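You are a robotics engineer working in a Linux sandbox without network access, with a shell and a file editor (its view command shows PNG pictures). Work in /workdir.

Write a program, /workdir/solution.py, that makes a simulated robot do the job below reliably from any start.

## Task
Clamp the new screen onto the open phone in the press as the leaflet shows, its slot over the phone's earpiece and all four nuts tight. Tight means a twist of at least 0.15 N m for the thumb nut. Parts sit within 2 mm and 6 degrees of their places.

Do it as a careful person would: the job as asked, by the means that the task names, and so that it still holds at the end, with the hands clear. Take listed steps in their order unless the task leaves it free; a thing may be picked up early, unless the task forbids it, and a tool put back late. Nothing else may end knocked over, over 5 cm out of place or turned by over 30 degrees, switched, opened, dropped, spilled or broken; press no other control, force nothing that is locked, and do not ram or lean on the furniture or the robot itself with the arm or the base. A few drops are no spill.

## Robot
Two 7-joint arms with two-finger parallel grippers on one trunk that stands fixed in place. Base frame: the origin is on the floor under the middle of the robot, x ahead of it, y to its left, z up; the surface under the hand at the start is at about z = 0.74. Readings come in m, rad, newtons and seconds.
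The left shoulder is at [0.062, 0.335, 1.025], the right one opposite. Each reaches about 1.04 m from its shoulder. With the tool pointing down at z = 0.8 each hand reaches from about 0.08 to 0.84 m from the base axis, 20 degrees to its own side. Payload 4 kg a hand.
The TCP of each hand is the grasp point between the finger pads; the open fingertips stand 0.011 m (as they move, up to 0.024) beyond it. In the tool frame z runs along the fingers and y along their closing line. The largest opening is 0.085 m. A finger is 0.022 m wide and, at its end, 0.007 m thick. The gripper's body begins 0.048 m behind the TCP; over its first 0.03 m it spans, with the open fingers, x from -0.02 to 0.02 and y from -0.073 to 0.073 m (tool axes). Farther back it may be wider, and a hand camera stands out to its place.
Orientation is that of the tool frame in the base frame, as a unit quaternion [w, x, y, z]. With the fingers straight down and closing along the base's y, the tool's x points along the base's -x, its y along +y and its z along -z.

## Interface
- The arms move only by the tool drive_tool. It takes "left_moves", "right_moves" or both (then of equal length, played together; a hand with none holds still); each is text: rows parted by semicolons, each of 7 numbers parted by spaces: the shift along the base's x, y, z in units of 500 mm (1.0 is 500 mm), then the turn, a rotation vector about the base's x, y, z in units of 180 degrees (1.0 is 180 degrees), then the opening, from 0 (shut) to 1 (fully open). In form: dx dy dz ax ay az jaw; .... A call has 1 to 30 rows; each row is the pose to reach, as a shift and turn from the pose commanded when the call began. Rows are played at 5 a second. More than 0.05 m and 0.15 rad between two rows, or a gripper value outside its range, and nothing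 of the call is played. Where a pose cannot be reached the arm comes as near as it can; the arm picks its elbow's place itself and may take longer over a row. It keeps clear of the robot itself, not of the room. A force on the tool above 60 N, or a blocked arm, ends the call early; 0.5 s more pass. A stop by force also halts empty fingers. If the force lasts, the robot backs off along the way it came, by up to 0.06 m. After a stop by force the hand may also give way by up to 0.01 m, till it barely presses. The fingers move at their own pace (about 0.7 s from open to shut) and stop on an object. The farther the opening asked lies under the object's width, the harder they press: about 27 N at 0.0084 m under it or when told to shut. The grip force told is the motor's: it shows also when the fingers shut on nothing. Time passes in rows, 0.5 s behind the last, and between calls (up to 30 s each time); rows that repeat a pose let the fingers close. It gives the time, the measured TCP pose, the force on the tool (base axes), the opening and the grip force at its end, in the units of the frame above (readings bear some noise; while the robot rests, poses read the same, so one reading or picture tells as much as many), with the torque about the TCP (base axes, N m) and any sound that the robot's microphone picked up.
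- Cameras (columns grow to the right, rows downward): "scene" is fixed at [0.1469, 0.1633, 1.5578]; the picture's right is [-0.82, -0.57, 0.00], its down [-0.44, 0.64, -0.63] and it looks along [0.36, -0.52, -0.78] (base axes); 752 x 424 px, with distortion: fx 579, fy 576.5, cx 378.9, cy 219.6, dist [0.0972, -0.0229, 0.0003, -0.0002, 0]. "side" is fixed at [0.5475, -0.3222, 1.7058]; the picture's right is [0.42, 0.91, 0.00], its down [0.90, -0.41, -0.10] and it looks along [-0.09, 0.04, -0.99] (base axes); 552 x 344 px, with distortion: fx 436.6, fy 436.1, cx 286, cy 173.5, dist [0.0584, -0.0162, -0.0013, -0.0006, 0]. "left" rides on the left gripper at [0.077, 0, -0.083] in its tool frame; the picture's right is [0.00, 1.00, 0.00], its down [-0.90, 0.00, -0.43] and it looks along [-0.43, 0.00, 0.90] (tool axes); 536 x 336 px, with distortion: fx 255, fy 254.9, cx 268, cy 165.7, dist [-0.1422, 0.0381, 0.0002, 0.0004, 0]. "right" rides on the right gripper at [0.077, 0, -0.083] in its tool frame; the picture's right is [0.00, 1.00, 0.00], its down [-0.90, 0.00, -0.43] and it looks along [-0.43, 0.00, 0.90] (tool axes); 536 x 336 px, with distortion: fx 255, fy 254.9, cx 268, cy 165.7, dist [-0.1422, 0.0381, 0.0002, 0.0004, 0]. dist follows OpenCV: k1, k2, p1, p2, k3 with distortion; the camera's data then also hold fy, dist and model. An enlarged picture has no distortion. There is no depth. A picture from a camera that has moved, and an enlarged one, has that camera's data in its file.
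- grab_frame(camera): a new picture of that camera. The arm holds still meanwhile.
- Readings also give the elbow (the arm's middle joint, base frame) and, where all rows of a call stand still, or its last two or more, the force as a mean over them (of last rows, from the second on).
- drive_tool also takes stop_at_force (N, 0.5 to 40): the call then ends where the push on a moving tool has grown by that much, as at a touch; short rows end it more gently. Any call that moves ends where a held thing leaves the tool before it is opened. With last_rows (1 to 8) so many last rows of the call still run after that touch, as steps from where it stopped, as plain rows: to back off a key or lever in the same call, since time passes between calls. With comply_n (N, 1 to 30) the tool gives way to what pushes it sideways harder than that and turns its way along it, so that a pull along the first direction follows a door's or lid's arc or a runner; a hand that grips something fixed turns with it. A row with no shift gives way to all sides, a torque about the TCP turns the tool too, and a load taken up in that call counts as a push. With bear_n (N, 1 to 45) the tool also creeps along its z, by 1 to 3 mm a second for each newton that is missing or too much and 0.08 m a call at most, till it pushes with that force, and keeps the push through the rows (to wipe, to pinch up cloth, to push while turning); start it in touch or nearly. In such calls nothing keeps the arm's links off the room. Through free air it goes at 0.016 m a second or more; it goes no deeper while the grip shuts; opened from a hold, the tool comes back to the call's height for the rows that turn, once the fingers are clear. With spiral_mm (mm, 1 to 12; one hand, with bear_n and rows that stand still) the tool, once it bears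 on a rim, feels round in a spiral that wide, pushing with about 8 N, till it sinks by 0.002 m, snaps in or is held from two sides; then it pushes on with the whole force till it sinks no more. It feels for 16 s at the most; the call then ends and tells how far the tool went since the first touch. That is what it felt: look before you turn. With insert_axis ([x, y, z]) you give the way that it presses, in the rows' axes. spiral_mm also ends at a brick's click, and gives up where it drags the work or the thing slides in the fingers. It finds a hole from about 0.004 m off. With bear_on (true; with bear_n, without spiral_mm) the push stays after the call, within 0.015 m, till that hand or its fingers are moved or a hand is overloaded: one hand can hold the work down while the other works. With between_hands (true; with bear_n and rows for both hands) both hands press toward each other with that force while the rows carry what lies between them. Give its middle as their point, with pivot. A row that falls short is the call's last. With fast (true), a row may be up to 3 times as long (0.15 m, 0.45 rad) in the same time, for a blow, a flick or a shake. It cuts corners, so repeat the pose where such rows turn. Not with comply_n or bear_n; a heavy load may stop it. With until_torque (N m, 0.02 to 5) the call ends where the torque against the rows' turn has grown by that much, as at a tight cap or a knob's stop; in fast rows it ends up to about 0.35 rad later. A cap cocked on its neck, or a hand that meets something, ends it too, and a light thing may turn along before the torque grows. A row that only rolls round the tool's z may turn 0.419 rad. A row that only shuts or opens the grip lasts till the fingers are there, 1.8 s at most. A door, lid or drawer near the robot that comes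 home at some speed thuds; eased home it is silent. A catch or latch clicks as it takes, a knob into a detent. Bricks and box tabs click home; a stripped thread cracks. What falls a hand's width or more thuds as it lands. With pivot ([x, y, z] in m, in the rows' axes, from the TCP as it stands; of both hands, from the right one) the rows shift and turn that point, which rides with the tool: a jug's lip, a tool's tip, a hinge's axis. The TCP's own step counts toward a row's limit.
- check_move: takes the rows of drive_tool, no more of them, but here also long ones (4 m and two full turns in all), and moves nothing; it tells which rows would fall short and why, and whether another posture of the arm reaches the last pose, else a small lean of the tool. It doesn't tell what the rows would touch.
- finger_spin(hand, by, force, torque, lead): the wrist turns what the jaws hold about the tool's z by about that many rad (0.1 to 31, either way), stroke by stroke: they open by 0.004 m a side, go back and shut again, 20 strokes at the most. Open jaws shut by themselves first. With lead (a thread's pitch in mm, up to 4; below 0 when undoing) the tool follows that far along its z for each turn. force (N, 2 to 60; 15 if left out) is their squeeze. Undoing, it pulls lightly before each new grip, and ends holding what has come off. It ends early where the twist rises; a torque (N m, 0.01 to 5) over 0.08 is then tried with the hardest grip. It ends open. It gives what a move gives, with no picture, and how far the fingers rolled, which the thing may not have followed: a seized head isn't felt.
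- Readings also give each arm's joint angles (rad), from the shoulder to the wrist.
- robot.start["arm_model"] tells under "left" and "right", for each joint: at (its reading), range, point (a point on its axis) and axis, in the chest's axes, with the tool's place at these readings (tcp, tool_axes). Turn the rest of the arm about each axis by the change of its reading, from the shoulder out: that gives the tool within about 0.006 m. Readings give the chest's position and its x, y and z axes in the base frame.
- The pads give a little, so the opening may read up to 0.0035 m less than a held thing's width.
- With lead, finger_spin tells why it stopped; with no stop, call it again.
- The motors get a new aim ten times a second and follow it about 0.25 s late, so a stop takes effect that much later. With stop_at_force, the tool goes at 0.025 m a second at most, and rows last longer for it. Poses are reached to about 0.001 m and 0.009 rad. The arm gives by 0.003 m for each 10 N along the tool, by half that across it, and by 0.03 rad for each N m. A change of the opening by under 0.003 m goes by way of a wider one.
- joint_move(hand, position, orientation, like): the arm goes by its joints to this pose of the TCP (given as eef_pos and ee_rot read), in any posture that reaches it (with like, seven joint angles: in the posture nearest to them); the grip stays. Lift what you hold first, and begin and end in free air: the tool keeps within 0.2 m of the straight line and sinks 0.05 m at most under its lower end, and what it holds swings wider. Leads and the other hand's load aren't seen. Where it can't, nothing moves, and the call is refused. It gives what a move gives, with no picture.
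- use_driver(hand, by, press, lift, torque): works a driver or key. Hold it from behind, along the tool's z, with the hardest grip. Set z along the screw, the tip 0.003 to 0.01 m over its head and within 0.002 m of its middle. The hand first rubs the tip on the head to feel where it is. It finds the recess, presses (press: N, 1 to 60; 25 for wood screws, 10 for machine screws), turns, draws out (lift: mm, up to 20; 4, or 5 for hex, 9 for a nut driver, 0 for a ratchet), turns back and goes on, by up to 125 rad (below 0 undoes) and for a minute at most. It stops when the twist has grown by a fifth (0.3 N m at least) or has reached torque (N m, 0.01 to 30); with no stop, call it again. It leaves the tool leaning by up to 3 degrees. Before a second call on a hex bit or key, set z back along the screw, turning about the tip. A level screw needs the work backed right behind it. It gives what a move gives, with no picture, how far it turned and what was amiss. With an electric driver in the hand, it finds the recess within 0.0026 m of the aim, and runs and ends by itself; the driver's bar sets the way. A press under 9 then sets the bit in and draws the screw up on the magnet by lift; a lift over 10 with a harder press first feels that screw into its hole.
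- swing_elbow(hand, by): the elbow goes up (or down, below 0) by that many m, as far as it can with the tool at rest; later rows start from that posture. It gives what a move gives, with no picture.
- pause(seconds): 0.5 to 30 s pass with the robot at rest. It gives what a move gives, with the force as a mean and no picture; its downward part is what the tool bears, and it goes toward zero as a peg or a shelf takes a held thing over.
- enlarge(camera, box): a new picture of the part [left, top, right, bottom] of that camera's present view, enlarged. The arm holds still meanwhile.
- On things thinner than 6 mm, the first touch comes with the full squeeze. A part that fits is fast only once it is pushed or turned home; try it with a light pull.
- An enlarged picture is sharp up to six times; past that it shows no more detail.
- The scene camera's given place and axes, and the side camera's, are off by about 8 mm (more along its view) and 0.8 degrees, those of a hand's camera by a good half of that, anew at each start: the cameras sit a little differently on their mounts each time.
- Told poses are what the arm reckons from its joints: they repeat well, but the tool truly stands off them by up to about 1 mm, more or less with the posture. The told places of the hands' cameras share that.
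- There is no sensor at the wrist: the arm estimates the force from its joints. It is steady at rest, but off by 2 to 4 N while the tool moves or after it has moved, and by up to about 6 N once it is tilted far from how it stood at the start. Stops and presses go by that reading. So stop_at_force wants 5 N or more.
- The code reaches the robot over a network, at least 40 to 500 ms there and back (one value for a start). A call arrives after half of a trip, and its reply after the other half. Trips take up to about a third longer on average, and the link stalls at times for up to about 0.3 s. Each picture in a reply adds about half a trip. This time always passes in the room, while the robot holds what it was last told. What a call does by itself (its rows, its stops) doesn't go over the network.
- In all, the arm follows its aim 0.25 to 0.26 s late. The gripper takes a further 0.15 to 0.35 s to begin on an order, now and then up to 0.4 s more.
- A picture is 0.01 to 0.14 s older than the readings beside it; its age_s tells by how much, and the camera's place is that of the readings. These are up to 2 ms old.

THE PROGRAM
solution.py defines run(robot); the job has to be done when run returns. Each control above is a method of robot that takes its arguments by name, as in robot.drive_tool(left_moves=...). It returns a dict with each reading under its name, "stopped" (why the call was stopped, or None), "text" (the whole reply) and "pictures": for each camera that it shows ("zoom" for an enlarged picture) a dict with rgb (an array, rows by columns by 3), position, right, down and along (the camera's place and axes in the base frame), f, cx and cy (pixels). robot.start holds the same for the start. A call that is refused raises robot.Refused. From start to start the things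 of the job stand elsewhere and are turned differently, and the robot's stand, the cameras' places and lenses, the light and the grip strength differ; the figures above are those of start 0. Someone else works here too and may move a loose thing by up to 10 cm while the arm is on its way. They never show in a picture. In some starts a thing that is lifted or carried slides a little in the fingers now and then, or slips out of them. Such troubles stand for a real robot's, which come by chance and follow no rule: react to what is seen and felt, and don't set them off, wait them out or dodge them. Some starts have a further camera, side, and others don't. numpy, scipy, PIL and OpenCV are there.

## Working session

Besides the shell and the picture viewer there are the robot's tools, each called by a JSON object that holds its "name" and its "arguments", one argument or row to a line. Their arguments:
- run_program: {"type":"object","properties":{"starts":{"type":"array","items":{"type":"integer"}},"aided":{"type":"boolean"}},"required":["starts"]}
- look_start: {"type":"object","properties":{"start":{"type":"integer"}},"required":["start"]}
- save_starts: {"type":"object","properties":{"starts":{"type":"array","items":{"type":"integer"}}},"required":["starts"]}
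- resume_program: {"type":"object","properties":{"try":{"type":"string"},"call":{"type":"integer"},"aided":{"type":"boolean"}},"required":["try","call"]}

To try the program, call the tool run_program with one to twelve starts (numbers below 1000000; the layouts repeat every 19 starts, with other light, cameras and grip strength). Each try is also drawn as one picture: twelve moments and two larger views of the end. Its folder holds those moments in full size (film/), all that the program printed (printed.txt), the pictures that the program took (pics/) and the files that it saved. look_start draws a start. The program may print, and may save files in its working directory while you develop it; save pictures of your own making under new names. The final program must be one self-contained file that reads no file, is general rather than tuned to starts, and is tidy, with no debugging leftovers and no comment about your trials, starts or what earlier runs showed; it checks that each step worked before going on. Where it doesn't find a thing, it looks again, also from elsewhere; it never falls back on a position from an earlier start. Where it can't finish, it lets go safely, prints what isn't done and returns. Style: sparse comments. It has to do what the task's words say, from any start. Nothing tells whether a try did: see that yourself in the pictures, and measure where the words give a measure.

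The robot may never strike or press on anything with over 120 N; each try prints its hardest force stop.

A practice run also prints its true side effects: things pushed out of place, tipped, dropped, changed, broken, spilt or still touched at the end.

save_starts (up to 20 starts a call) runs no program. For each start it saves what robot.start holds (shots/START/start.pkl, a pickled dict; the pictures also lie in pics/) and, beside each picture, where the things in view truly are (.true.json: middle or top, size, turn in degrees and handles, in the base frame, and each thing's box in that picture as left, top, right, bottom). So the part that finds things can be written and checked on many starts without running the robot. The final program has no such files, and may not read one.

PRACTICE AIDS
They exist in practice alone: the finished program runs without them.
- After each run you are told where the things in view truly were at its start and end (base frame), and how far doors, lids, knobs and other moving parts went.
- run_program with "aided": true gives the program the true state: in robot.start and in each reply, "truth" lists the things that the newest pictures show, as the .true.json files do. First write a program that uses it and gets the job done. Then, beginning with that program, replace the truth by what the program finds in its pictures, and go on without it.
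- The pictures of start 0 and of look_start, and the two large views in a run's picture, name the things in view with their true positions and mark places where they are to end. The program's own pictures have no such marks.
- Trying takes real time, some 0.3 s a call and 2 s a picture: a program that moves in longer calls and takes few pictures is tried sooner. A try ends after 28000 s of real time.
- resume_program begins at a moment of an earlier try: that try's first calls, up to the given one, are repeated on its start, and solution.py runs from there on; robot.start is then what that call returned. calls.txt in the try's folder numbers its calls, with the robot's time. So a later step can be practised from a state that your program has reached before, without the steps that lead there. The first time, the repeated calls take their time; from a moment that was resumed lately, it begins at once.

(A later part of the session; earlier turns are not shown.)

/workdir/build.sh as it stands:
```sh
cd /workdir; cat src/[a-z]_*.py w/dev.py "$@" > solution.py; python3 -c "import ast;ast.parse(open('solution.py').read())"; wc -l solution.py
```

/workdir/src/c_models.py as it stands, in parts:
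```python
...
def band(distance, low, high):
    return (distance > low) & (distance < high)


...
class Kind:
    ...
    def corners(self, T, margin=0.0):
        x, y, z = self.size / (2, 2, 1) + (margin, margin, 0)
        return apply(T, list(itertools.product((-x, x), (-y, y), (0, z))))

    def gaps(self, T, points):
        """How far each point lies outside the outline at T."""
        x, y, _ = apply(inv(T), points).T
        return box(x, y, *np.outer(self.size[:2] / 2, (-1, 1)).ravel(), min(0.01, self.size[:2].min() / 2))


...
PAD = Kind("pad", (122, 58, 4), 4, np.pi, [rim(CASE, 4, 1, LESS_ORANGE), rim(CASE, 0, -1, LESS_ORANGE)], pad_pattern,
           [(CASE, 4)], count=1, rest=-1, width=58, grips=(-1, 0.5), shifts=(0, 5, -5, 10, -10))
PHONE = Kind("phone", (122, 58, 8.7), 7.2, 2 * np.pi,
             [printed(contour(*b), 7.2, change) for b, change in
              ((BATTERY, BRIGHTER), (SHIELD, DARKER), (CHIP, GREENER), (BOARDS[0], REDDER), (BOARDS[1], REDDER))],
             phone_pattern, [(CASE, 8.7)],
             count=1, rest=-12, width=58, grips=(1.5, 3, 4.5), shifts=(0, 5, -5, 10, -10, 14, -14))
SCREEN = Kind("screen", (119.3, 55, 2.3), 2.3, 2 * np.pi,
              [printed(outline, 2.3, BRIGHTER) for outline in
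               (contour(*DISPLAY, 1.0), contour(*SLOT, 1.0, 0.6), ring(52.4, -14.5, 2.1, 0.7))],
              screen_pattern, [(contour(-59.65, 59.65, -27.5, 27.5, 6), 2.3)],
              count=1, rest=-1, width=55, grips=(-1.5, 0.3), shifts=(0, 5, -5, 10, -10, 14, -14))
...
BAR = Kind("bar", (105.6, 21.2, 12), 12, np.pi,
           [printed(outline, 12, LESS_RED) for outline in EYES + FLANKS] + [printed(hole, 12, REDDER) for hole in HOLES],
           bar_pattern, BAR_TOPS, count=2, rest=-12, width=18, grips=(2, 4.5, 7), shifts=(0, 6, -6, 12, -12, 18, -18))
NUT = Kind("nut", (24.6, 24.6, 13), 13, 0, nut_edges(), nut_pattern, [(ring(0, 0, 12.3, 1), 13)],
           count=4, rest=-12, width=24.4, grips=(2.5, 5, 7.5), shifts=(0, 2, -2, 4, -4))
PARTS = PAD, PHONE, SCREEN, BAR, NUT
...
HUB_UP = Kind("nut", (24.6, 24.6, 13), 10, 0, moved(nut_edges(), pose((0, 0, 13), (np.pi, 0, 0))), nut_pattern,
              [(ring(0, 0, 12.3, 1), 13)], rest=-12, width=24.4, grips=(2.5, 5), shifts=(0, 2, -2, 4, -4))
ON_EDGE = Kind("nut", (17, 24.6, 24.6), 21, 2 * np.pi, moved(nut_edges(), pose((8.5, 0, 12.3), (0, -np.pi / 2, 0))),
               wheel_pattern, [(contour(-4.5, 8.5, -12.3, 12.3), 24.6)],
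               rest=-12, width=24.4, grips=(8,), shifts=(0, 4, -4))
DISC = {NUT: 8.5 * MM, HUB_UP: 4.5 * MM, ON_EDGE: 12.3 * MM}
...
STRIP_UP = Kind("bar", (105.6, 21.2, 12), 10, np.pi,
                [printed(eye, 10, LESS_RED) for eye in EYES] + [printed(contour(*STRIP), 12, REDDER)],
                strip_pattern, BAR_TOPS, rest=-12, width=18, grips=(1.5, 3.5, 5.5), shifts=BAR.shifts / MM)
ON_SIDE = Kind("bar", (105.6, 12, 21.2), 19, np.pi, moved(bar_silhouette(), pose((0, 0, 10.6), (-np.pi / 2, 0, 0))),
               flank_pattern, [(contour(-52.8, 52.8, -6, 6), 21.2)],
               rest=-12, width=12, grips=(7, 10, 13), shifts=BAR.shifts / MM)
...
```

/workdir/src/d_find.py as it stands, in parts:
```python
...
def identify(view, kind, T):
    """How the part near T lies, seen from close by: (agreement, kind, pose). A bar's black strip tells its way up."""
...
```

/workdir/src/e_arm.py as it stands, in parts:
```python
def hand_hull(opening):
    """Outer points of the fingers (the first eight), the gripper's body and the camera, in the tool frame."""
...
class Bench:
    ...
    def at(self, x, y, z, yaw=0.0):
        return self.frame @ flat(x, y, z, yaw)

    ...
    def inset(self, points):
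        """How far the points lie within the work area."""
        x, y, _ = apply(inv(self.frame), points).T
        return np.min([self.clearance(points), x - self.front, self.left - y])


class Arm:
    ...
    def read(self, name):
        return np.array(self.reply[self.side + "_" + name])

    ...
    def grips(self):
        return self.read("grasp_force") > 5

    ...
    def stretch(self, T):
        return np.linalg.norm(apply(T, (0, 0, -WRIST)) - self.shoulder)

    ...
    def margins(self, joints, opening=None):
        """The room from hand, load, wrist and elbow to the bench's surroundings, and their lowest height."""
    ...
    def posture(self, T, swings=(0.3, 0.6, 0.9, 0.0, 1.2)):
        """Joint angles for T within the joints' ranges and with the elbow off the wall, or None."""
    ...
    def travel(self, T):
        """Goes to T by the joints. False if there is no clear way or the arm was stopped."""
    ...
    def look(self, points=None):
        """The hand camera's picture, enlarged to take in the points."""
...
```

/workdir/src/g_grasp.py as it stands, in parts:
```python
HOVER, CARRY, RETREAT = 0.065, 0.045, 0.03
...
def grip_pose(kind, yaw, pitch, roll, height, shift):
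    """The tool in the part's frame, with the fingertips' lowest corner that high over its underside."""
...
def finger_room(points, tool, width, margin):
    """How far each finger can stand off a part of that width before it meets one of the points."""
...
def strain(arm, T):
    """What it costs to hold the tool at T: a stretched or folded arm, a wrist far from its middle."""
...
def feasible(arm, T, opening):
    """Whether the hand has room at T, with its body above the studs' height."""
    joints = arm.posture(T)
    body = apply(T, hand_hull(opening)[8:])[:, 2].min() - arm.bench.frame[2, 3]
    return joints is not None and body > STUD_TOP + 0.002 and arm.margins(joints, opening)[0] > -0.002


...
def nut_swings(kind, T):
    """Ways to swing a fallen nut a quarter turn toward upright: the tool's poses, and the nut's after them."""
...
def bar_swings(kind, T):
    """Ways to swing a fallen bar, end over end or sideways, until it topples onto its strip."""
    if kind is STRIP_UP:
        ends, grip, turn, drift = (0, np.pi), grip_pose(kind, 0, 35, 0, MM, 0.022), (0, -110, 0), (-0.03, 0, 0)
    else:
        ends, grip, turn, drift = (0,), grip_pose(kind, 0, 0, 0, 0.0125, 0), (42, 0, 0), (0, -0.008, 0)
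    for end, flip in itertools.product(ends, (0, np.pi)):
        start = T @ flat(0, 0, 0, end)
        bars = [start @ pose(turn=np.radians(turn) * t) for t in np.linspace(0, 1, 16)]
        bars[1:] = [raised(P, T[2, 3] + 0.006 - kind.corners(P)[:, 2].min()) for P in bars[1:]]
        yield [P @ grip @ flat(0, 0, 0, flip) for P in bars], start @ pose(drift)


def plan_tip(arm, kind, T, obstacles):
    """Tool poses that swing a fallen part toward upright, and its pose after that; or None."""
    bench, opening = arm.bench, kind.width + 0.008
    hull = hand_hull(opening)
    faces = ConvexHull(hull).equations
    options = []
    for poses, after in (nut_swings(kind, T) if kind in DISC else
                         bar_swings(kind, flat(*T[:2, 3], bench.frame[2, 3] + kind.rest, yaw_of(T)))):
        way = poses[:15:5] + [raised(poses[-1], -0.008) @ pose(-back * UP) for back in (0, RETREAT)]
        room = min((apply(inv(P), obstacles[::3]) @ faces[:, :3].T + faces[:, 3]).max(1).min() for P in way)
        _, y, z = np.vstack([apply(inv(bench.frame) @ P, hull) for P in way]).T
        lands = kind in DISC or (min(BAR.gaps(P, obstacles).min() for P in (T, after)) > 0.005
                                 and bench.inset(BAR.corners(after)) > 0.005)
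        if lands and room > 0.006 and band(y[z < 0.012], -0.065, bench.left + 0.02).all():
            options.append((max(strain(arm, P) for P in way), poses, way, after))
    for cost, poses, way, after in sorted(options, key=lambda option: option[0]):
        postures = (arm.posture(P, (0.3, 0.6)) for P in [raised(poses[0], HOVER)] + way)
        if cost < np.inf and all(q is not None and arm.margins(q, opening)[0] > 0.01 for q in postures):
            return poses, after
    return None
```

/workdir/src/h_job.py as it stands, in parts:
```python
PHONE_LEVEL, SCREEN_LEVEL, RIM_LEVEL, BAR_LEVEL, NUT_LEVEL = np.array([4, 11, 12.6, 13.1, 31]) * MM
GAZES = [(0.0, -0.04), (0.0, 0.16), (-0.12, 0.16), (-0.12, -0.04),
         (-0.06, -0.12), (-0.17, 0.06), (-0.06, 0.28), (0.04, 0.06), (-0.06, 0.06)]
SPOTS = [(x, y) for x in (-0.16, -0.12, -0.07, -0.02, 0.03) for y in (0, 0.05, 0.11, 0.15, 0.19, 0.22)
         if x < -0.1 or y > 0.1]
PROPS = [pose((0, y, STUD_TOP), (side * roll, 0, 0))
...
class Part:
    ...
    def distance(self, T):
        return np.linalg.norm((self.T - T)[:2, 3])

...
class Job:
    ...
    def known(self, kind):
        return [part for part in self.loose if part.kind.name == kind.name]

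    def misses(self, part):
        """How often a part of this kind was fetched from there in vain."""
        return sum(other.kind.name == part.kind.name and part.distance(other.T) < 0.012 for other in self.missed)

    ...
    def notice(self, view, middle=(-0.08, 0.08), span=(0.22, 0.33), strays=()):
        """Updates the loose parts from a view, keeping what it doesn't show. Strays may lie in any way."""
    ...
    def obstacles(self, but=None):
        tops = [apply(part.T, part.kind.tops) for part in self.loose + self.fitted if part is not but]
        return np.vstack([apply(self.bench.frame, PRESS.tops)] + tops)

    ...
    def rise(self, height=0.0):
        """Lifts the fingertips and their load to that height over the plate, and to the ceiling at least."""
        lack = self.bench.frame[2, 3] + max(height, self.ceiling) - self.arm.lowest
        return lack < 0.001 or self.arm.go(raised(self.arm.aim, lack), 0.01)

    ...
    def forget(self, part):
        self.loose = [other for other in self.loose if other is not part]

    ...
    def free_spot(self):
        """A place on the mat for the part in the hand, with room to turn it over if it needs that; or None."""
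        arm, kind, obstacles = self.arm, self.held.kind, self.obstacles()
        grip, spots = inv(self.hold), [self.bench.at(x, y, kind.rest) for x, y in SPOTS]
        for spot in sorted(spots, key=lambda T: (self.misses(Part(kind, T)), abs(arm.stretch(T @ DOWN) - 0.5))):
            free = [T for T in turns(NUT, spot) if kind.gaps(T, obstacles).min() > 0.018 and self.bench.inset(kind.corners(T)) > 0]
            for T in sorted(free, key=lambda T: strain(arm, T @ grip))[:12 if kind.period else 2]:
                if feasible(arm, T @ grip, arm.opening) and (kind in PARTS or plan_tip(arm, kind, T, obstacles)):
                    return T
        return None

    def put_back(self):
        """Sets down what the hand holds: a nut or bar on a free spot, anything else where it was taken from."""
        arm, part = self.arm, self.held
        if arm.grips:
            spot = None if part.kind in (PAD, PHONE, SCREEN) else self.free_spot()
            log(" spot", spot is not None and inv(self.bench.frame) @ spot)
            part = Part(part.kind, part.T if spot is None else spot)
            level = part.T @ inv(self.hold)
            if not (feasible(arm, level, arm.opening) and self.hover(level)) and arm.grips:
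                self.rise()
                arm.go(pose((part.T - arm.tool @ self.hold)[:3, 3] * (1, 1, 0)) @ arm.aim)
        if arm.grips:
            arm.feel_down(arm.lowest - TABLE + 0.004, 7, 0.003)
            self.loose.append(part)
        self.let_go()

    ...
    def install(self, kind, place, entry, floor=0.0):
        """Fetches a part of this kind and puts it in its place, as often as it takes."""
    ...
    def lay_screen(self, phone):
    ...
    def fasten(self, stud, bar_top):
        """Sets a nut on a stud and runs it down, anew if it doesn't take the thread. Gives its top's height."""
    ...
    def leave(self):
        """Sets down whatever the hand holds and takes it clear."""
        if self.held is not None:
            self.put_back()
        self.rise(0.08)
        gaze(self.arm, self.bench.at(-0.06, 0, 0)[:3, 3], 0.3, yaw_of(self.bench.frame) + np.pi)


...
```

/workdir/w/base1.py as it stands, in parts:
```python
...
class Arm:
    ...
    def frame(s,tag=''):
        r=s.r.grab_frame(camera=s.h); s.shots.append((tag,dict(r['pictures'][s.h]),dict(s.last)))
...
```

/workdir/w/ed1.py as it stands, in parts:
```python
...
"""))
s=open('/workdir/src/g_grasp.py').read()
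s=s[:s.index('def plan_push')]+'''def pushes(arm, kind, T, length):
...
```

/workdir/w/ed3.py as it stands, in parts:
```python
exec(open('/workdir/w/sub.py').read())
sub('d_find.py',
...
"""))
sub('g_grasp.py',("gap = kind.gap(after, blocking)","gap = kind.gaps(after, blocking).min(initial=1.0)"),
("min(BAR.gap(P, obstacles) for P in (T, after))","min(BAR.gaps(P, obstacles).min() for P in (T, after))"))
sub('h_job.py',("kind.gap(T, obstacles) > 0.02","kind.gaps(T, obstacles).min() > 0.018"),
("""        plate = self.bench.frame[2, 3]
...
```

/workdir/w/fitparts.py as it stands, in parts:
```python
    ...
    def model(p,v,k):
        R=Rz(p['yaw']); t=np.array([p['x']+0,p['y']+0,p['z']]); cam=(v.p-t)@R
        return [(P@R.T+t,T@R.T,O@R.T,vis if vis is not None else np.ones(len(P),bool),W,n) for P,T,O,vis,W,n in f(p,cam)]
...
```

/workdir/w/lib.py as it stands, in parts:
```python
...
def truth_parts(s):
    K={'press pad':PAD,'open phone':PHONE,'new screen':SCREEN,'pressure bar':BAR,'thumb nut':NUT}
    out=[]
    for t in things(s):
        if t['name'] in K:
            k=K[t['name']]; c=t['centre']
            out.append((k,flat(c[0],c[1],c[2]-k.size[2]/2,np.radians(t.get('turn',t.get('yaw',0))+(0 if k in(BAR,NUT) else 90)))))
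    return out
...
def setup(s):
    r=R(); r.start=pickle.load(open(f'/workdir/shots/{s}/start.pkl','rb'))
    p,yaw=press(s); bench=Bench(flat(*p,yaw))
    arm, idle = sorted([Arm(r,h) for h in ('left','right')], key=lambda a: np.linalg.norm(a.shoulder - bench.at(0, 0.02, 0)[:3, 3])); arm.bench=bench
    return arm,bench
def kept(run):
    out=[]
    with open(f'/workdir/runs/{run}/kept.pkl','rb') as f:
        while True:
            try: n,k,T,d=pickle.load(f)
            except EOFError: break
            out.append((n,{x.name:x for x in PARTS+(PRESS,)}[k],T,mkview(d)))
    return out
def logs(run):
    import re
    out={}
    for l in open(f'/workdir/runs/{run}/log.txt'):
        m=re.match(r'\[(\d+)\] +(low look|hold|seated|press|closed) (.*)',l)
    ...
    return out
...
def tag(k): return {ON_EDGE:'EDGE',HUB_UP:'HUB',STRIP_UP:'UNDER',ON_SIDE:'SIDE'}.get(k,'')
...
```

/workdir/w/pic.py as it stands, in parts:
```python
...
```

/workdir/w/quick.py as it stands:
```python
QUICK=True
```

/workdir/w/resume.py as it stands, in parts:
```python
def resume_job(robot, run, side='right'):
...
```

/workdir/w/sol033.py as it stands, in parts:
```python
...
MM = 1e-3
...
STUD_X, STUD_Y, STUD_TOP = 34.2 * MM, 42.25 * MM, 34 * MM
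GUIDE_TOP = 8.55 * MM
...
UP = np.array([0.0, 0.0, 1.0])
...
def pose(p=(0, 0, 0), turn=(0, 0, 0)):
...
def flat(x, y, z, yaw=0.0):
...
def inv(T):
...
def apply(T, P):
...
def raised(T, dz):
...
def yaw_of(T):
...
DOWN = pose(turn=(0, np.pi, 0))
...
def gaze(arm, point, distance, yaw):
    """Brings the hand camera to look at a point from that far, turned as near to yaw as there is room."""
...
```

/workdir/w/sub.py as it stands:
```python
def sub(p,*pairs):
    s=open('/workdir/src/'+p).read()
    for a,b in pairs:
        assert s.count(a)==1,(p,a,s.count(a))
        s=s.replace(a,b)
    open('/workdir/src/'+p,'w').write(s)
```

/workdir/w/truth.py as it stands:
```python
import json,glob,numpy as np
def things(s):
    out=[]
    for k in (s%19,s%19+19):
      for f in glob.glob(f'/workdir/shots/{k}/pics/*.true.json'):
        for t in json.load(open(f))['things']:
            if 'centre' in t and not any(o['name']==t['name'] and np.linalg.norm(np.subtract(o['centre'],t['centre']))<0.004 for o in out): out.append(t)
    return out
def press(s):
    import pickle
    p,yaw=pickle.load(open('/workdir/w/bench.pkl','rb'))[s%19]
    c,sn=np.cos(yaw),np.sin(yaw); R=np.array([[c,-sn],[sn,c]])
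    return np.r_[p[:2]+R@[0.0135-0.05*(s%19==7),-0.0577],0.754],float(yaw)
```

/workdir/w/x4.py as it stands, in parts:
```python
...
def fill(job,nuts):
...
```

```bash
cd /workdir && python3 - <<'EOF'
exec(open('/workdir/w/sub.py').read())
sub('g_grasp.py',("""        postures = (arm.posture(P, (0.3, 0.6)) for P in [raised(poses[0], HOVER)] + way)
        if cost < np.inf and all(q is not None and arm.margins(q, opening)[0] > 0.01 for q in postures):
            return poses, after
""","""        postures = [arm.posture(P, (0.3, 0.6)) for P in [raised(poses[0], HOVER)] + way if cost < np.inf]
        if (postures and all(q is not None and arm.margins(q, opening)[0] > 0.01 for q in postures)
                and np.abs(np.diff(postures, axis=0)).max() < 1.0):
            return poses, after
"""))
EOF
cat > w/t22.py <<'EOF'
exec(open('/workdir/w/lib.py').read())
for s in range(19):
    arm,b=setup(s); job=Job(arm,b); parts=truth_parts(s)
    if s==0: print(arm.model['range'].T)
    job.loose=[Part(k,T) for k,T in parts if k in (NUT,BAR)]; job.forget(job.known(BAR)[0]); out=[]
    for k in (STRIP_UP,ON_SIDE,HUB_UP,ON_EDGE):
        job.held=Part(k,b.at(0,0.1,0)); job.hold=inv(grip_pose(k,0,0,0,k.grips[0],0)); t=time.time(); T=job.free_spot()
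        if T is None: out.append('%s NONE %.1f'%(tag(k),time.time()-t)); continue
        P=inv(b.frame)@T; ok=sum(plan_tip(arm,k,T@flat(*np.random.randn(2)*0.002,0,np.random.randn()*0.03),job.obstacles()) is not None for _ in range(10))
        out.append('%s (%.0f %.0f %.0f) %d %.1fs'%(tag(k),*P[:2,3]*1000,np.degrees(yaw_of(P)),ok,time.time()-t))
    print(s,arm.side,*out,sep=' | ')
EOF
python3 w/t22.py
```

```text
[[-3.05 -2.2  -3.05  0.03 -3.05 -2.04 -3.05]
 [ 3.05  2.2   3.05  2.53  3.05  2.04  3.05]]
0 | right | UNDER (-120 190 -60) 10 0.6s | SIDE (-70 150 -150) 10 0.2s | HUB (-120 220 -150) 10 0.5s | EDGE (-120 220 120) 10 0.3s
1 | right | UNDER NONE 0.7 | SIDE (-70 110 -150) 10 0.2s | HUB (-120 220 -150) 10 0.6s | EDGE (-120 220 120) 10 0.5s
2 | right | UNDER NONE 1.0 | SIDE (30 110 180) 9 0.2s | HUB (-20 220 -150) 9 0.7s | EDGE (-20 220 -90) 10 0.6s
3 | right | UNDER NONE 1.3 | SIDE (-20 110 180) 10 0.2s | HUB (-70 220 -150) 10 0.5s | EDGE (-70 220 -90) 10 0.4s
4 | right | UNDER NONE 0.7 | SIDE (-160 190 60) 6 0.3s | HUB (-70 220 -150) 9 1.2s | EDGE (-160 220 -90) 1 0.5s
5 | right | UNDER NONE 1.2 | SIDE (-160 190 60) 6 0.2s | HUB (-160 190 -150) 10 0.9s | EDGE (-160 150 -60) 9 0.3s
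6 | right | UNDER NONE 1.0 | SIDE (-160 150 60) 7 0.2s | HUB (-160 190 -150) 10 1.0s | EDGE (-160 150 -60) 8 0.2s
7 | right | UNDER NONE 1.1 | SIDE (-120 150 -150) 10 0.2s | HUB (-160 220 -150) 10 0.4s | EDGE (-160 220 120) 10 0.2s
8 | left | UNDER (-70 110 -150) 10 0.6s | SIDE (-20 220 0) 10 0.2s | HUB (-20 220 150) 10 0.7s | EDGE (-20 220 90) 10 0.3s
9 | right | UNDER NONE 0.3 | SIDE (-70 190 180) 10 0.2s | HUB NONE 1.0 | EDGE (30 190 -60) 6 0.9s
10 | right | UNDER NONE 0.8 | SIDE (-70 190 -150) 10 0.2s | HUB NONE 1.2 | EDGE NONE 1.2
11 | right | UNDER (-70 190 -60) 7 0.5s | SIDE (-70 150 -150) 10 0.2s | HUB (-120 220 -150) 10 1.1s | EDGE (-120 220 150) 8 0.4s
12 | right | UNDER (-70 190 -60) 5 0.4s | SIDE (-20 150 180) 10 0.2s | HUB NONE 1.5 | EDGE NONE 1.3
13 | right | UNDER NONE 1.0 | SIDE (-20 220 30) 5 0.2s | HUB (30 220 -150) 5 0.7s | EDGE (30 190 -60) 7 0.5s
14 | right | UNDER NONE 0.7 | SIDE (30 220 30) 6 0.2s | HUB (30 220 -150) 5 0.5s | EDGE (30 220 -90) 5 0.2s
15 | right | UNDER NONE 0.4 | SIDE (-120 110 -150) 10 0.3s | HUB NONE 0.6 | EDGE (-160 110 -60) 9 0.3s
16 | right | UNDER NONE 1.0 | SIDE (-70 110 180) 10 0.2s | HUB (-120 220 -150) 10 0.6s | EDGE (-120 220 -90) 10 0.4s
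17 | right | UNDER NONE 0.2 | SIDE (-120 110 -150) 10 0.4s | HUB (-160 190 -150) 3 0.6s | EDGE (-160 110 -90) 2 0.2s
18 | right | UNDER NONE 0.5 | SIDE (-20 150 -150) 10 0.2s | HUB NONE 0.7 | EDGE (30 190 -60) 6 0.9s
```

```bash
cd /workdir && python3 - <<'EOF'
exec(open('/workdir/w/sub.py').read())
s=open('/workdir/src/g_grasp.py').read()
a=s.index("    if kind is STRIP_UP:\n        ends"); b=s.index("def plan_tip")
s=s[:a]+'''    for half in (0, np.pi):
        if kind is STRIP_UP:
            start, grip = T @ flat(0, 0, 0, half), grip_pose(kind, 0, 50, 0, MM, 0.018)
            turn, drift = (0, -103, 0), (-0.03, 0, 0)
        else:
            start, grip = T, grip_pose(kind, half, 0, 0, 0.0125, 0)
            turn, drift = (42, 0, 0), (0, -0.008, 0)
        bars = [start @ pose(turn=np.radians(turn) * t) for t in np.linspace(0, 1, 16)]
        bars[1:] = [raised(P, T[2, 3] + 0.006 - kind.corners(P)[:, 2].min()) for P in bars[1:]]
        yield [P @ grip for P in bars], start @ pose(drift)


'''+s[b:]
open('/workdir/src/g_grasp.py','w').write(s)
EOF
cat > w/t23.py <<'EOF'
exec(open('/workdir/w/lib.py').read())
from collections import Counter
for s in range(19):
    arm,b=setup(s); job=Job(arm,b); parts=truth_parts(s); bench=b
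    job.loose=[Part(k,T) for k,T in parts if k in (NUT,BAR)]; job.forget(job.known(BAR)[0]); kind=STRIP_UP; obstacles=job.obstacles(); C=Counter()
    opening=kind.width+0.008; hull=hand_hull(opening); faces=ConvexHull(hull).equations
    for (x,y),yaw in itertools.product(SPOTS,np.arange(12)*np.pi/12):
        T=b.at(x,y,-0.012,yaw)
        for poses,after in bar_swings(kind,T):
            way = poses[:15:5] + [raised(poses[-1], -0.008) @ pose(-back * UP) for back in (0, RETREAT)]
            room = min((apply(inv(P), obstacles[::3]) @ faces[:, :3].T + faces[:, 3]).max(1).min() for P in way)
            _, yy, z = np.vstack([apply(inv(bench.frame) @ P, hull) for P in way]).T
            if max(strain(arm,P) for P in way)==np.inf: C['reach']+=1; continue
            q=[arm.posture(P,(0.3,0.6)) for P in [raised(poses[0],HOVER)]+way]
            if any(a is None for a in q): C['post']+=1; continue
            if np.abs(np.diff(q,axis=0)).max()>1: C['jump']+=1; continue
            if min(arm.margins(a,opening)[0] for a in q)<0.01: C['marg']+=1; continue
            if not band(yy[z<0.012],-0.065,bench.left+0.02).all(): C['band']+=1; continue
            if min(b.inset(BAR.corners(P)) for P in (T,after))<0.003: C['inset']+=1; continue
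            if BAR.gaps(T,obstacles).min()<0.005: C['gap']+=1; continue
            if room<0.006: C['room']+=1; continue
            if BAR.gaps(after,obstacles).min()<0.005: C['gap2']+=1; continue
            C['OK']+=1
    print(s,*['%s %d'%(k,C[k]) for k in ('reach','post','jump','marg','band','inset','gap','room','gap2','OK')])
EOF
python3 w/t23.py
```

```text
0 reach 318 post 66 jump 99 marg 6 band 13 inset 27 gap 21 room 23 gap2 0 OK 3
1 reach 323 post 56 jump 111 marg 11 band 8 inset 26 gap 13 room 19 gap2 1 OK 8
2 reach 319 post 94 jump 145 marg 2 band 2 inset 7 gap 0 room 4 gap2 1 OK 2
3 reach 295 post 79 jump 132 marg 7 band 6 inset 22 gap 17 room 15 gap2 0 OK 3
4 reach 429 post 34 jump 18 marg 28 band 7 inset 24 gap 13 room 16 gap2 1 OK 6
5 reach 429 post 34 jump 18 marg 28 band 7 inset 24 gap 6 room 15 gap2 2 OK 13
6 reach 418 post 40 jump 18 marg 29 band 7 inset 26 gap 5 room 18 gap2 1 OK 14
7 reach 358 post 54 jump 57 marg 12 band 11 inset 32 gap 10 room 28 gap2 1 OK 13
8 reach 327 post 55 jump 74 marg 30 band 6 inset 35 gap 21 room 11 gap2 5 OK 12
9 reach 308 post 67 jump 117 marg 8 band 11 inset 24 gap 24 room 11 gap2 1 OK 5
10 reach 307 post 67 jump 117 marg 8 band 11 inset 24 gap 33 room 4 gap2 2 OK 3
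11 reach 318 post 65 jump 100 marg 6 band 13 inset 27 gap 16 room 20 gap2 2 OK 9
12 reach 293 post 82 jump 127 marg 11 band 10 inset 19 gap 12 room 18 gap2 0 OK 4
13 reach 290 post 100 jump 140 marg 7 band 4 inset 15 gap 9 room 9 gap2 0 OK 2
14 reach 313 post 100 jump 145 marg 2 band 2 inset 7 gap 0 room 4 gap2 1 OK 2
15 reach 418 post 40 jump 18 marg 29 band 7 inset 26 gap 27 room 10 gap2 0 OK 1
16 reach 324 post 54 jump 111 marg 11 band 8 inset 27 gap 9 room 22 gap2 0 OK 10
17 reach 416 post 41 jump 18 marg 29 band 8 inset 26 gap 20 room 11 gap2 0 OK 7
18 reach 317 post 67 jump 99 marg 6 band 13 inset 27 gap 26 room 18 gap2 0 OK 3
```

```bash
cd /workdir && python3 - <<'EOF'
exec(open('/workdir/w/sub.py').read())
s=open('/workdir/src/g_grasp.py').read()
a=s.index("def plan_tip")
s=s[:a]+'''def room_to_swing(arm, way, opening, obstacles):
    """Whether arm and hand can pass through these poses, low over the mat alone and with a steady wrist."""
    hull = hand_hull(opening)
    faces = ConvexHull(hull).equations
    _, y, z = np.vstack([apply(inv(arm.bench.frame) @ P, hull) for P in way]).T
    if not band(y[z < 0.012], -0.065, arm.bench.left + 0.02).all():
        return False
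    if any((apply(inv(P), obstacles[::3]) @ faces[:, :3].T + faces[:, 3]).max(1).min() < 0.006 for P in way):
        return False
    postures = [arm.posture(P, (0.3, 0.6)) for P in [raised(way[0], HOVER)] + way]
    return (all(q is not None and arm.margins(q, opening)[0] > 0.01 for q in postures)
            and np.abs(np.diff(postures, axis=0)).max() < 1.7)


def plan_tip(arm, kind, T, obstacles):
    """Tool poses that swing a fallen part toward upright, and its pose after that; or None."""
    if kind in DISC:
        swings = nut_swings(kind, T)
    else:
        T = flat(*T[:2, 3], arm.bench.frame[2, 3] + kind.rest, yaw_of(T))
        swings = [(poses, after) for poses, after in bar_swings(kind, T) if arm.bench.inset(BAR.corners(after)) > 0
                  and min(BAR.gaps(P, obstacles).min() for P in (T, after)) > 0.004]
    rated = [(max(strain(arm, P) for P in poses[::5]), poses, after) for poses, after in swings]
    for cost, poses, after in sorted(rated, key=lambda option: option[0]):
        way = poses[:15:5] + [raised(poses[-1], -0.008) @ pose(-back * UP) for back in (0, RETREAT)]
        if cost < np.inf and room_to_swing(arm, way, kind.width + 0.008, obstacles):
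            return poses, after
    return None
'''
open('/workdir/src/g_grasp.py','w').write(s)
s=open('/workdir/src/h_job.py').read()
a=s.index("        grip, spots = inv(self.hold)"); b=s.index("    def put_back")
s=s[:a]+'''        grip, spots = inv(self.hold), [self.bench.at(x, y, kind.rest) for x, y in SPOTS]
        spots.sort(key=lambda T: (self.misses(Part(kind, T)), abs(arm.stretch(T @ DOWN) - 0.55)))
        for slack, spot in itertools.product((0.004, 0.001), spots):
            options = sorted((spot @ flat(0, 0, 0, yaw) for yaw in np.arange(24) * np.pi / 12),
                             key=lambda T: strain(arm, T @ grip))
            for T in options[:24 if kind.period else 2]:
                nearby = [T @ flat(x, y, 0, 8 * y) for x, y in itertools.product((-slack, slack), repeat=2)]
                if (kind.gaps(T, obstacles).min() > slack + (0.016 if kind in PARTS else 0.008)
                        and self.bench.inset(kind.corners(T)) > slack
                        and (kind in PARTS or all(plan_tip(arm, kind, P, obstacles) for P in nearby))
                        and feasible(arm, T @ grip, arm.opening)
                        and finger_room(obstacles, T @ grip, kind.width, 3 * MM).min() > 0.008):
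                    return T
        return None

'''+s[b:]
open('/workdir/src/h_job.py','w').write(s)
sub('h_job.py',("""SPOTS = [(x, y) for x in (-0.16, -0.12, -0.07, -0.02, 0.03) for y in (0, 0.05, 0.11, 0.15, 0.19, 0.22)
         if x < -0.1 or y > 0.1]""","""SPOTS = [(x, y) for x in np.arange(-0.16, 0.06, 0.03) for y in np.arange(-0.02, 0.23, 0.03) if x < -0.11 or y > 0.09]"""))
EOF
python3 w/t22.py
```

```text
[[-3.05 -2.2  -3.05  0.03 -3.05 -2.04 -3.05]
 [ 3.05  2.2   3.05  2.53  3.05  2.04  3.05]]
0 | right | UNDER (-70 190 -45) 10 0.5s | SIDE (-10 130 -105) 10 0.3s | HUB (-100 220 -150) 10 0.9s | EDGE (-100 220 -90) 9 0.7s
1 | right | UNDER (-70 190 -105) 10 0.8s | SIDE (-40 190 -150) 10 0.3s | HUB (-40 220 -165) 10 0.5s | EDGE (-40 220 -90) 10 0.4s
2 | right | UNDER (20 190 120) 9 0.3s | SIDE (20 190 -120) 10 0.3s | HUB (-10 220 -150) 10 0.6s | EDGE (20 220 -90) 10 0.3s
3 | right | UNDER (-10 190 120) 7 0.3s | SIDE (-10 190 -135) 10 0.5s | HUB (-10 220 -150) 10 0.4s | EDGE (-10 220 -90) 10 0.3s
4 | right | UNDER (-130 190 135) 10 0.3s | SIDE (-130 190 -150) 10 0.2s | HUB (-130 190 -150) 10 0.4s | EDGE (-130 190 150) 10 0.2s
5 | right | UNDER (-130 190 135) 10 0.3s | SIDE (-130 190 -150) 10 0.2s | HUB (-130 190 -150) 10 0.4s | EDGE (-130 190 150) 10 0.2s
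6 | right | UNDER (-130 190 135) 10 0.4s | SIDE (-100 130 -165) 10 0.2s | HUB (-130 190 -150) 10 0.5s | EDGE (-130 190 150) 10 0.3s
7 | right | UNDER (-100 160 135) 10 1.0s | SIDE (-40 100 -165) 10 0.2s | HUB (-100 160 -150) 10 1.0s | EDGE (-70 190 135) 9 0.4s
8 | left | UNDER (-10 160 -150) 10 0.4s | SIDE (-10 160 135) 10 0.2s | HUB (20 220 150) 10 0.8s | EDGE (-40 130 -165) 10 0.4s
9 | right | UNDER (20 160 -60) 10 0.4s | SIDE (-10 190 -150) 10 0.2s | HUB (-10 220 -165) 6 2.0s | EDGE (-40 220 150) 10 0.4s
10 | right | UNDER (-70 190 -105) 10 0.5s | SIDE (-10 190 -150) 10 0.2s | HUB (-100 220 -150) 10 1.7s | EDGE (-100 220 -105) 10 1.3s
11 | right | UNDER (-40 190 135) 10 0.3s | SIDE (-10 130 -165) 10 0.2s | HUB (-70 220 -150) 7 0.7s | EDGE (-40 220 -75) 10 0.4s
12 | right | UNDER (-40 190 150) 10 0.7s | SIDE (20 190 -90) 10 0.3s | HUB (-10 160 -150) 10 0.6s | EDGE (-10 160 -30) 10 0.6s
13 | right | UNDER (50 160 -75) 10 0.4s | SIDE (50 220 -15) 10 0.3s | HUB (-100 220 -150) 10 1.2s | EDGE (20 220 120) 8 0.8s
14 | right | UNDER (-10 160 60) 7 0.6s | SIDE (50 190 -120) 10 0.2s | HUB (20 220 -150) 10 0.5s | EDGE (20 220 -90) 10 0.4s
15 | right | UNDER NONE 1.7 | SIDE (-100 130 180) 10 0.2s | HUB (-100 220 -135) 10 1.0s | EDGE (-100 220 -75) 10 0.7s
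16 | right | UNDER (-70 190 -105) 9 0.7s | SIDE (-40 190 -165) 10 0.2s | HUB (-70 220 -165) 10 0.7s | EDGE (-70 220 -90) 10 0.5s
17 | right | UNDER (-160 190 -90) 10 0.4s | SIDE (-100 130 -45) 10 0.3s | HUB (-160 130 -150) 10 1.4s | EDGE (-160 130 135) 10 1.1s
18 | right | UNDER (-10 160 -45) 3 0.4s | SIDE (-10 130 180) 10 0.3s | HUB (-160 130 -150) 10 1.5s | EDGE (-40 190 150) 10 0.3s
```

```bash
cd /workdir && cat > w/t24.py <<'EOF'
exec(open('/workdir/w/lib.py').read())
out=[]
def log(*a): out.append((a[1],a[2],cur))
for r in sorted(glob.glob('/workdir/runs/02[567]_*')+glob.glob('/workdir/runs/03[02]_*')):
    run=os.path.basename(r); L=logs(run)
    for n,k,T,v in kept(run):
        if k is BAR and L.get(n,('',))[0]=='low look':
            cur=(run,n); a,f,T2=identify(v,BAR,T)
            if f is not BAR or a<0.7: print(cur,a,tag(f))
out.sort(key=lambda o:-o[0]/(o[1]+1e-3)); print(len(out)); [print(np.round(o[:2],2),o[2]) for o in out[:6]]
EOF
python3 w/t24.py
cat > w/x9.py <<'EOF'

CASES={'032_start126':(190,3),'032_start134':(202,4),'032_start124':(343,4),'032_start127':(39,0),'032_start133':(37,0),'032_start130':(158,2),'032_start129':(60,1),'032_start132':(141,2)}
exec(open('/workdir/w/cases.py').read())
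def run(robot):
    def t(run,n): return float(open('/workdir/runs/%s/calls.txt'%run).read().split('\n')[n-1].split()[1])
    name=min(CASES,key=lambda r:abs(t(r,CASES[r][0])-robot.start['t'])); k=CASES[name][1]; name=name.rstrip('abcdefg'); print(name,k)
    job=resume_job(robot,name,'left' if int(name.split('start')[1])%19==8 else 'right'); arm=job.arm; b=job.bench
    studs=fill(job,max(0,k-5)); job.fitted=job.fitted[:k]
    kind=(PAD,PHONE,SCREEN,BAR,BAR,NUT,NUT,NUT,NUT)[k]
    at=arm.tool; job.rise(0.07)
    for x,y in GAZES[1:3]:
        gaze(arm,b.at(x,y,0)[:3,3],0.29,yaw_of(b.frame)+np.pi); job.notice(arm.look())
    job.loose=[p for p in job.loose if p.kind is not kind or kind.count>1 and p.distance(b.frame)>0.13]
    f=job.fetch; ghost=Part(kind,b.at(-0.1,0.1,0.02)); job.loose.append(ghost); arm.travel(raised(at,0.03))
    def once(part,place):
        job.fetch=f; job.forget(ghost); job.held=part; arm.reply['right_grasp_force']=arm.reply['left_grasp_force']=0; return False
    job.fetch=once
    try:
        if k==0: job.install(PAD,b.at(0,0,0),GUIDE_TOP)
        elif k==1: job.install(PHONE,b.at(0,0,PHONE_LEVEL),GUIDE_TOP)
        elif k==2: job.lay_screen(job.fitted[1])
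        elif k<5:
            for x in (STUD_X,-STUD_X)[k-3:]: job.install(BAR,b.at(x,0,BAR_LEVEL,np.pi/2),STUD_TOP,BAR_LEVEL)
        else: job.fasten(studs[k-5],0.025)
        print('DONE')
    except Trouble as t:
        print('TROUBLE',t)
    job.leave()
EOF
echo "" > w/cases.py; sh build.sh w/quick.py w/resume.py w/x4.py w/x9.py; for c in 126:190 134:202 124:343 127:39 133:37 130:158 129:60 132:141; do sed -n "${c##*:}p" runs/032_start${c%%:*}/calls.txt; done
```

```text
('025_start57', 112) 0.0 UNDER
('025_start70', 135) 0.0 UNDER
('025_start73', 113) 0.0 UNDER
('026_start74', 134) 0.0 UNDER
('026_start82', 114) 0.0 
('026_start89', 103) 0.0 UNDER
('027_start100', 145) 0.0 UNDER
('030_start118', 146) 0.0 
('032_start124', 285) 0.4423076923076923 
('032_start124', 473) 0.75 UNDER
('032_start125', 197) 0.5384615384615384 
128
[0.26 0.  ] ('025_start73', 113)
[0.2 0. ] ('025_start70', 135)
[0.12 0.  ] ('026_start89', 103)
[0.07 0.  ] ('025_start57', 112)
[0.63 0.01] ('027_start100', 145)
[0.06 0.  ] ('026_start74', 134)
1758 solution.py
190 425.9 s drive_tool
202 338.8 s drive_tool
343 621.0 s drive_tool
39 85.7 s drive_tool
37 87.8 s drive_tool
158 269.9 s drive_tool
60 116.3 s drive_tool
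141 281.1 s drive_tool
```

{"name": "resume_program", "arguments": {
  "try": "032_start126",
  "call": 190
}}

```text
start 126: the program ran to its end; ended at 738 s after 166 calls; force stops 0; side effects: none; picture: runs/034_start126/film.png
truly, at the start (base frame, m): press pad middle [0.389, -0.383, 0.755], turned -96.0 degrees; open phone middle [0.39, -0.06, 0.746], turned -180.0 degrees; new screen middle [0.539, -0.405, 0.754], turned -100.0 degrees; pressure bar middle [0.552, -0.129, 0.748], turned -91.0 degrees; pressure bar middle [0.599, -0.083, 0.748], turned -92.0 degrees; thumb nut middle [0.487, -0.007, 0.749], turned 53.0 degrees; thumb nut middle [0.357, -0.223, 0.749], turned 14.0 degrees; thumb nut middle [0.381, -0.162, 0.749], turned -60.0 degrees; thumb nut middle [0.452, -0.154, 0.749], turned -7.0 degrees; blue network plug middle [0.559, 0.313, 0.745], turned -90.0 degrees; blue patch lead middle [0.438, 0.291, 0.743]; blue network plug middle [0.559, 0.269, 0.745], turned -90.0 degrees; long parts mat middle [0.464, -0.394, 0.747], turned -98.0 degrees; white usb-c plug middle [0.558, 0.205, 0.743], turned -90.0 degrees; white patch lead middle [0.439, 0.183, 0.742]; white usb plug middle [0.557, 0.161, 0.744], turned -90.0 degrees
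truly, at the end (base frame, m): press pad middle [0.52, -0.255, 0.756], turned -90.0 degrees; open phone middle [0.52, -0.255, 0.762], turned -90.0 degrees; new screen middle [0.521, -0.255, 0.766], turned -90.0 degrees; pressure bar middle [0.486, -0.255, 0.773], turned -90.0 degrees; pressure bar middle [0.554, -0.255, 0.773], turned -90.0 degrees; thumb nut middle [0.487, -0.007, 0.749], turned 53.0 degrees; thumb nut middle [0.357, -0.223, 0.749], turned 14.0 degrees; thumb nut middle [0.381, -0.162, 0.749], turned -60.0 degrees; thumb nut middle [0.452, -0.154, 0.749], turned -7.0 degrees; long parts mat middle [0.464, -0.394, 0.747], turned -98.0 degrees; leaflet middle [0.739, -0.235, 0.875], turned -90.0 degrees; blue network plug middle [0.559, 0.313, 0.745], turned -90.0 degrees; blue patch lead middle [0.438, 0.291, 0.743]; blue network plug middle [0.559, 0.269, 0.745], turned -90.0 degrees; white usb-c plug middle [0.558, 0.205, 0.743], turned -90.0 degrees; yellow usb plug middle [0.557, 0.053, 0.744], turned -90.0 degrees
032_start126 3
DONE
```

{"name": "resume_program", "arguments": {
  "try": "032_start124",
  "call": 343
}}

```text
start 124: the program ran to its end; ended at 789 s after 85 calls; force stops 0; side effects: none; picture: runs/035_start124/film.png
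truly, at the start (base frame, m): press pad middle [0.451, -0.471, 0.755], turned -84.0 degrees; open phone middle [0.479, -0.048, 0.746], turned 96.0 degrees; new screen middle [0.603, -0.46, 0.754], turned -88.0 degrees; pressure bar middle [0.587, -0.076, 0.748], turned -80.0 degrees; pressure bar middle [0.638, -0.189, 0.748], turned -91.0 degrees; thumb nut middle [0.529, -0.19, 0.749], turned -164.0 degrees; thumb nut middle [0.439, -0.356, 0.749], turned -10.0 degrees; thumb nut middle [0.413, -0.226, 0.749], turned -118.0 degrees; thumb nut middle [0.581, -0.167, 0.749], turned -13.0 degrees; yellow patch lead middle [0.488, 0.025, 0.742]; yellow usb plug middle [0.607, 0.003, 0.744], turned -90.0 degrees; yellow barrel plug middle [0.608, 0.047, 0.745], turned -90.0 degrees; white patch lead middle [0.489, 0.133, 0.742]; long parts mat middle [0.527, -0.466, 0.747], turned -86.0 degrees; white usb plug middle [0.607, 0.111, 0.744], turned -90.0 degrees; white usb-c plug middle [0.608, 0.155, 0.743], turned -90.0 degrees
truly, at the end (base frame, m): press pad middle [0.57, -0.305, 0.756], turned -90.0 degrees; open phone middle [0.57, -0.305, 0.762], turned -90.0 degrees; new screen middle [0.571, -0.305, 0.766], turned -90.0 degrees; pressure bar middle [0.604, -0.304, 0.773], turned -89.0 degrees; pressure bar middle [0.536, -0.305, 0.773], turned -90.0 degrees; thumb nut middle [0.529, -0.19, 0.749], turned -164.0 degrees; thumb nut middle [0.439, -0.356, 0.749], turned -10.0 degrees; thumb nut middle [0.413, -0.226, 0.749], turned -118.0 degrees; thumb nut middle [0.581, -0.167, 0.749], turned -13.0 degrees; long parts mat middle [0.527, -0.466, 0.747], turned -86.0 degrees; leaflet middle [0.789, -0.285, 0.875], turned -90.0 degrees; yellow usb plug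 middle [0.607, 0.003, 0.744], turned -90.0 degrees; yellow patch lead middle [0.488, 0.025, 0.742]; blue patch lead middle [0.488, 0.241, 0.743]; yellow barrel plug middle [0.608, 0.047, 0.745], turned -90.0 degrees
032_start124 4
DONE
```

{"name": "resume_program", "arguments": {
  "try": "032_start134",
  "call": 202
}}

```text
start 134: the program ran to its end; ended at 645 s after 166 calls; force stops 0; side effects: none; picture: runs/036_start134/film.png
truly, at the start (base frame, m): press pad middle [0.488, -0.516, 0.755], turned -90.0 degrees; open phone middle [0.502, -0.102, 0.746], turned -91.0 degrees; new screen middle [0.64, -0.523, 0.754], turned -94.0 degrees; pressure bar middle [0.631, -0.256, 0.748], turned -163.0 degrees; pressure bar middle [0.676, -0.133, 0.748], turned 52.0 degrees; thumb nut middle [0.447, -0.349, 0.749], turned 107.0 degrees; thumb nut middle [0.457, -0.21, 0.749], turned 56.0 degrees; thumb nut middle [0.529, -0.363, 0.749], turned 68.0 degrees; thumb nut middle [0.473, -0.263, 0.749], turned -151.0 degrees; yellow patch lead middle [0.538, -0.025, 0.742]; white patch lead middle [0.539, 0.083, 0.742]; yellow usb plug middle [0.657, -0.047, 0.744], turned -90.0 degrees; yellow barrel plug middle [0.658, -0.003, 0.745], turned -90.0 degrees; white usb plug middle [0.657, 0.061, 0.744], turned -90.0 degrees; white usb-c plug middle [0.658, 0.105, 0.743], turned -90.0 degrees; blue patch lead middle [0.538, 0.191, 0.743]
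truly, at the end (base frame, m): press pad middle [0.62, -0.355, 0.756], turned -90.0 degrees; open phone middle [0.62, -0.354, 0.762], turned -90.0 degrees; new screen middle [0.621, -0.354, 0.766], turned -90.0 degrees; pressure bar middle [0.655, -0.355, 0.773], turned 90.0 degrees; pressure bar middle [0.587, -0.355, 0.773], turned 90.0 degrees; thumb nut middle [0.447, -0.349, 0.749], turned 107.0 degrees; thumb nut middle [0.457, -0.21, 0.749], turned 56.0 degrees; thumb nut middle [0.529, -0.363, 0.749], turned 68.0 degrees; thumb nut middle [0.473, -0.263, 0.749], turned -151.0 degrees; long parts mat middle [0.564, -0.519, 0.747], turned -92.0 degrees; leaflet middle [0.846, -0.328, 0.875], turned -90.0 degrees; yellow usb plug middle [0.658, -0.047, 0.744], turned -91.0 degrees; yellow patch lead middle [0.538, -0.025, 0.742]; yellow barrel plug middle [0.658, -0.003, 0.745], turned -90.0 degrees
032_start134 4
DONE
```

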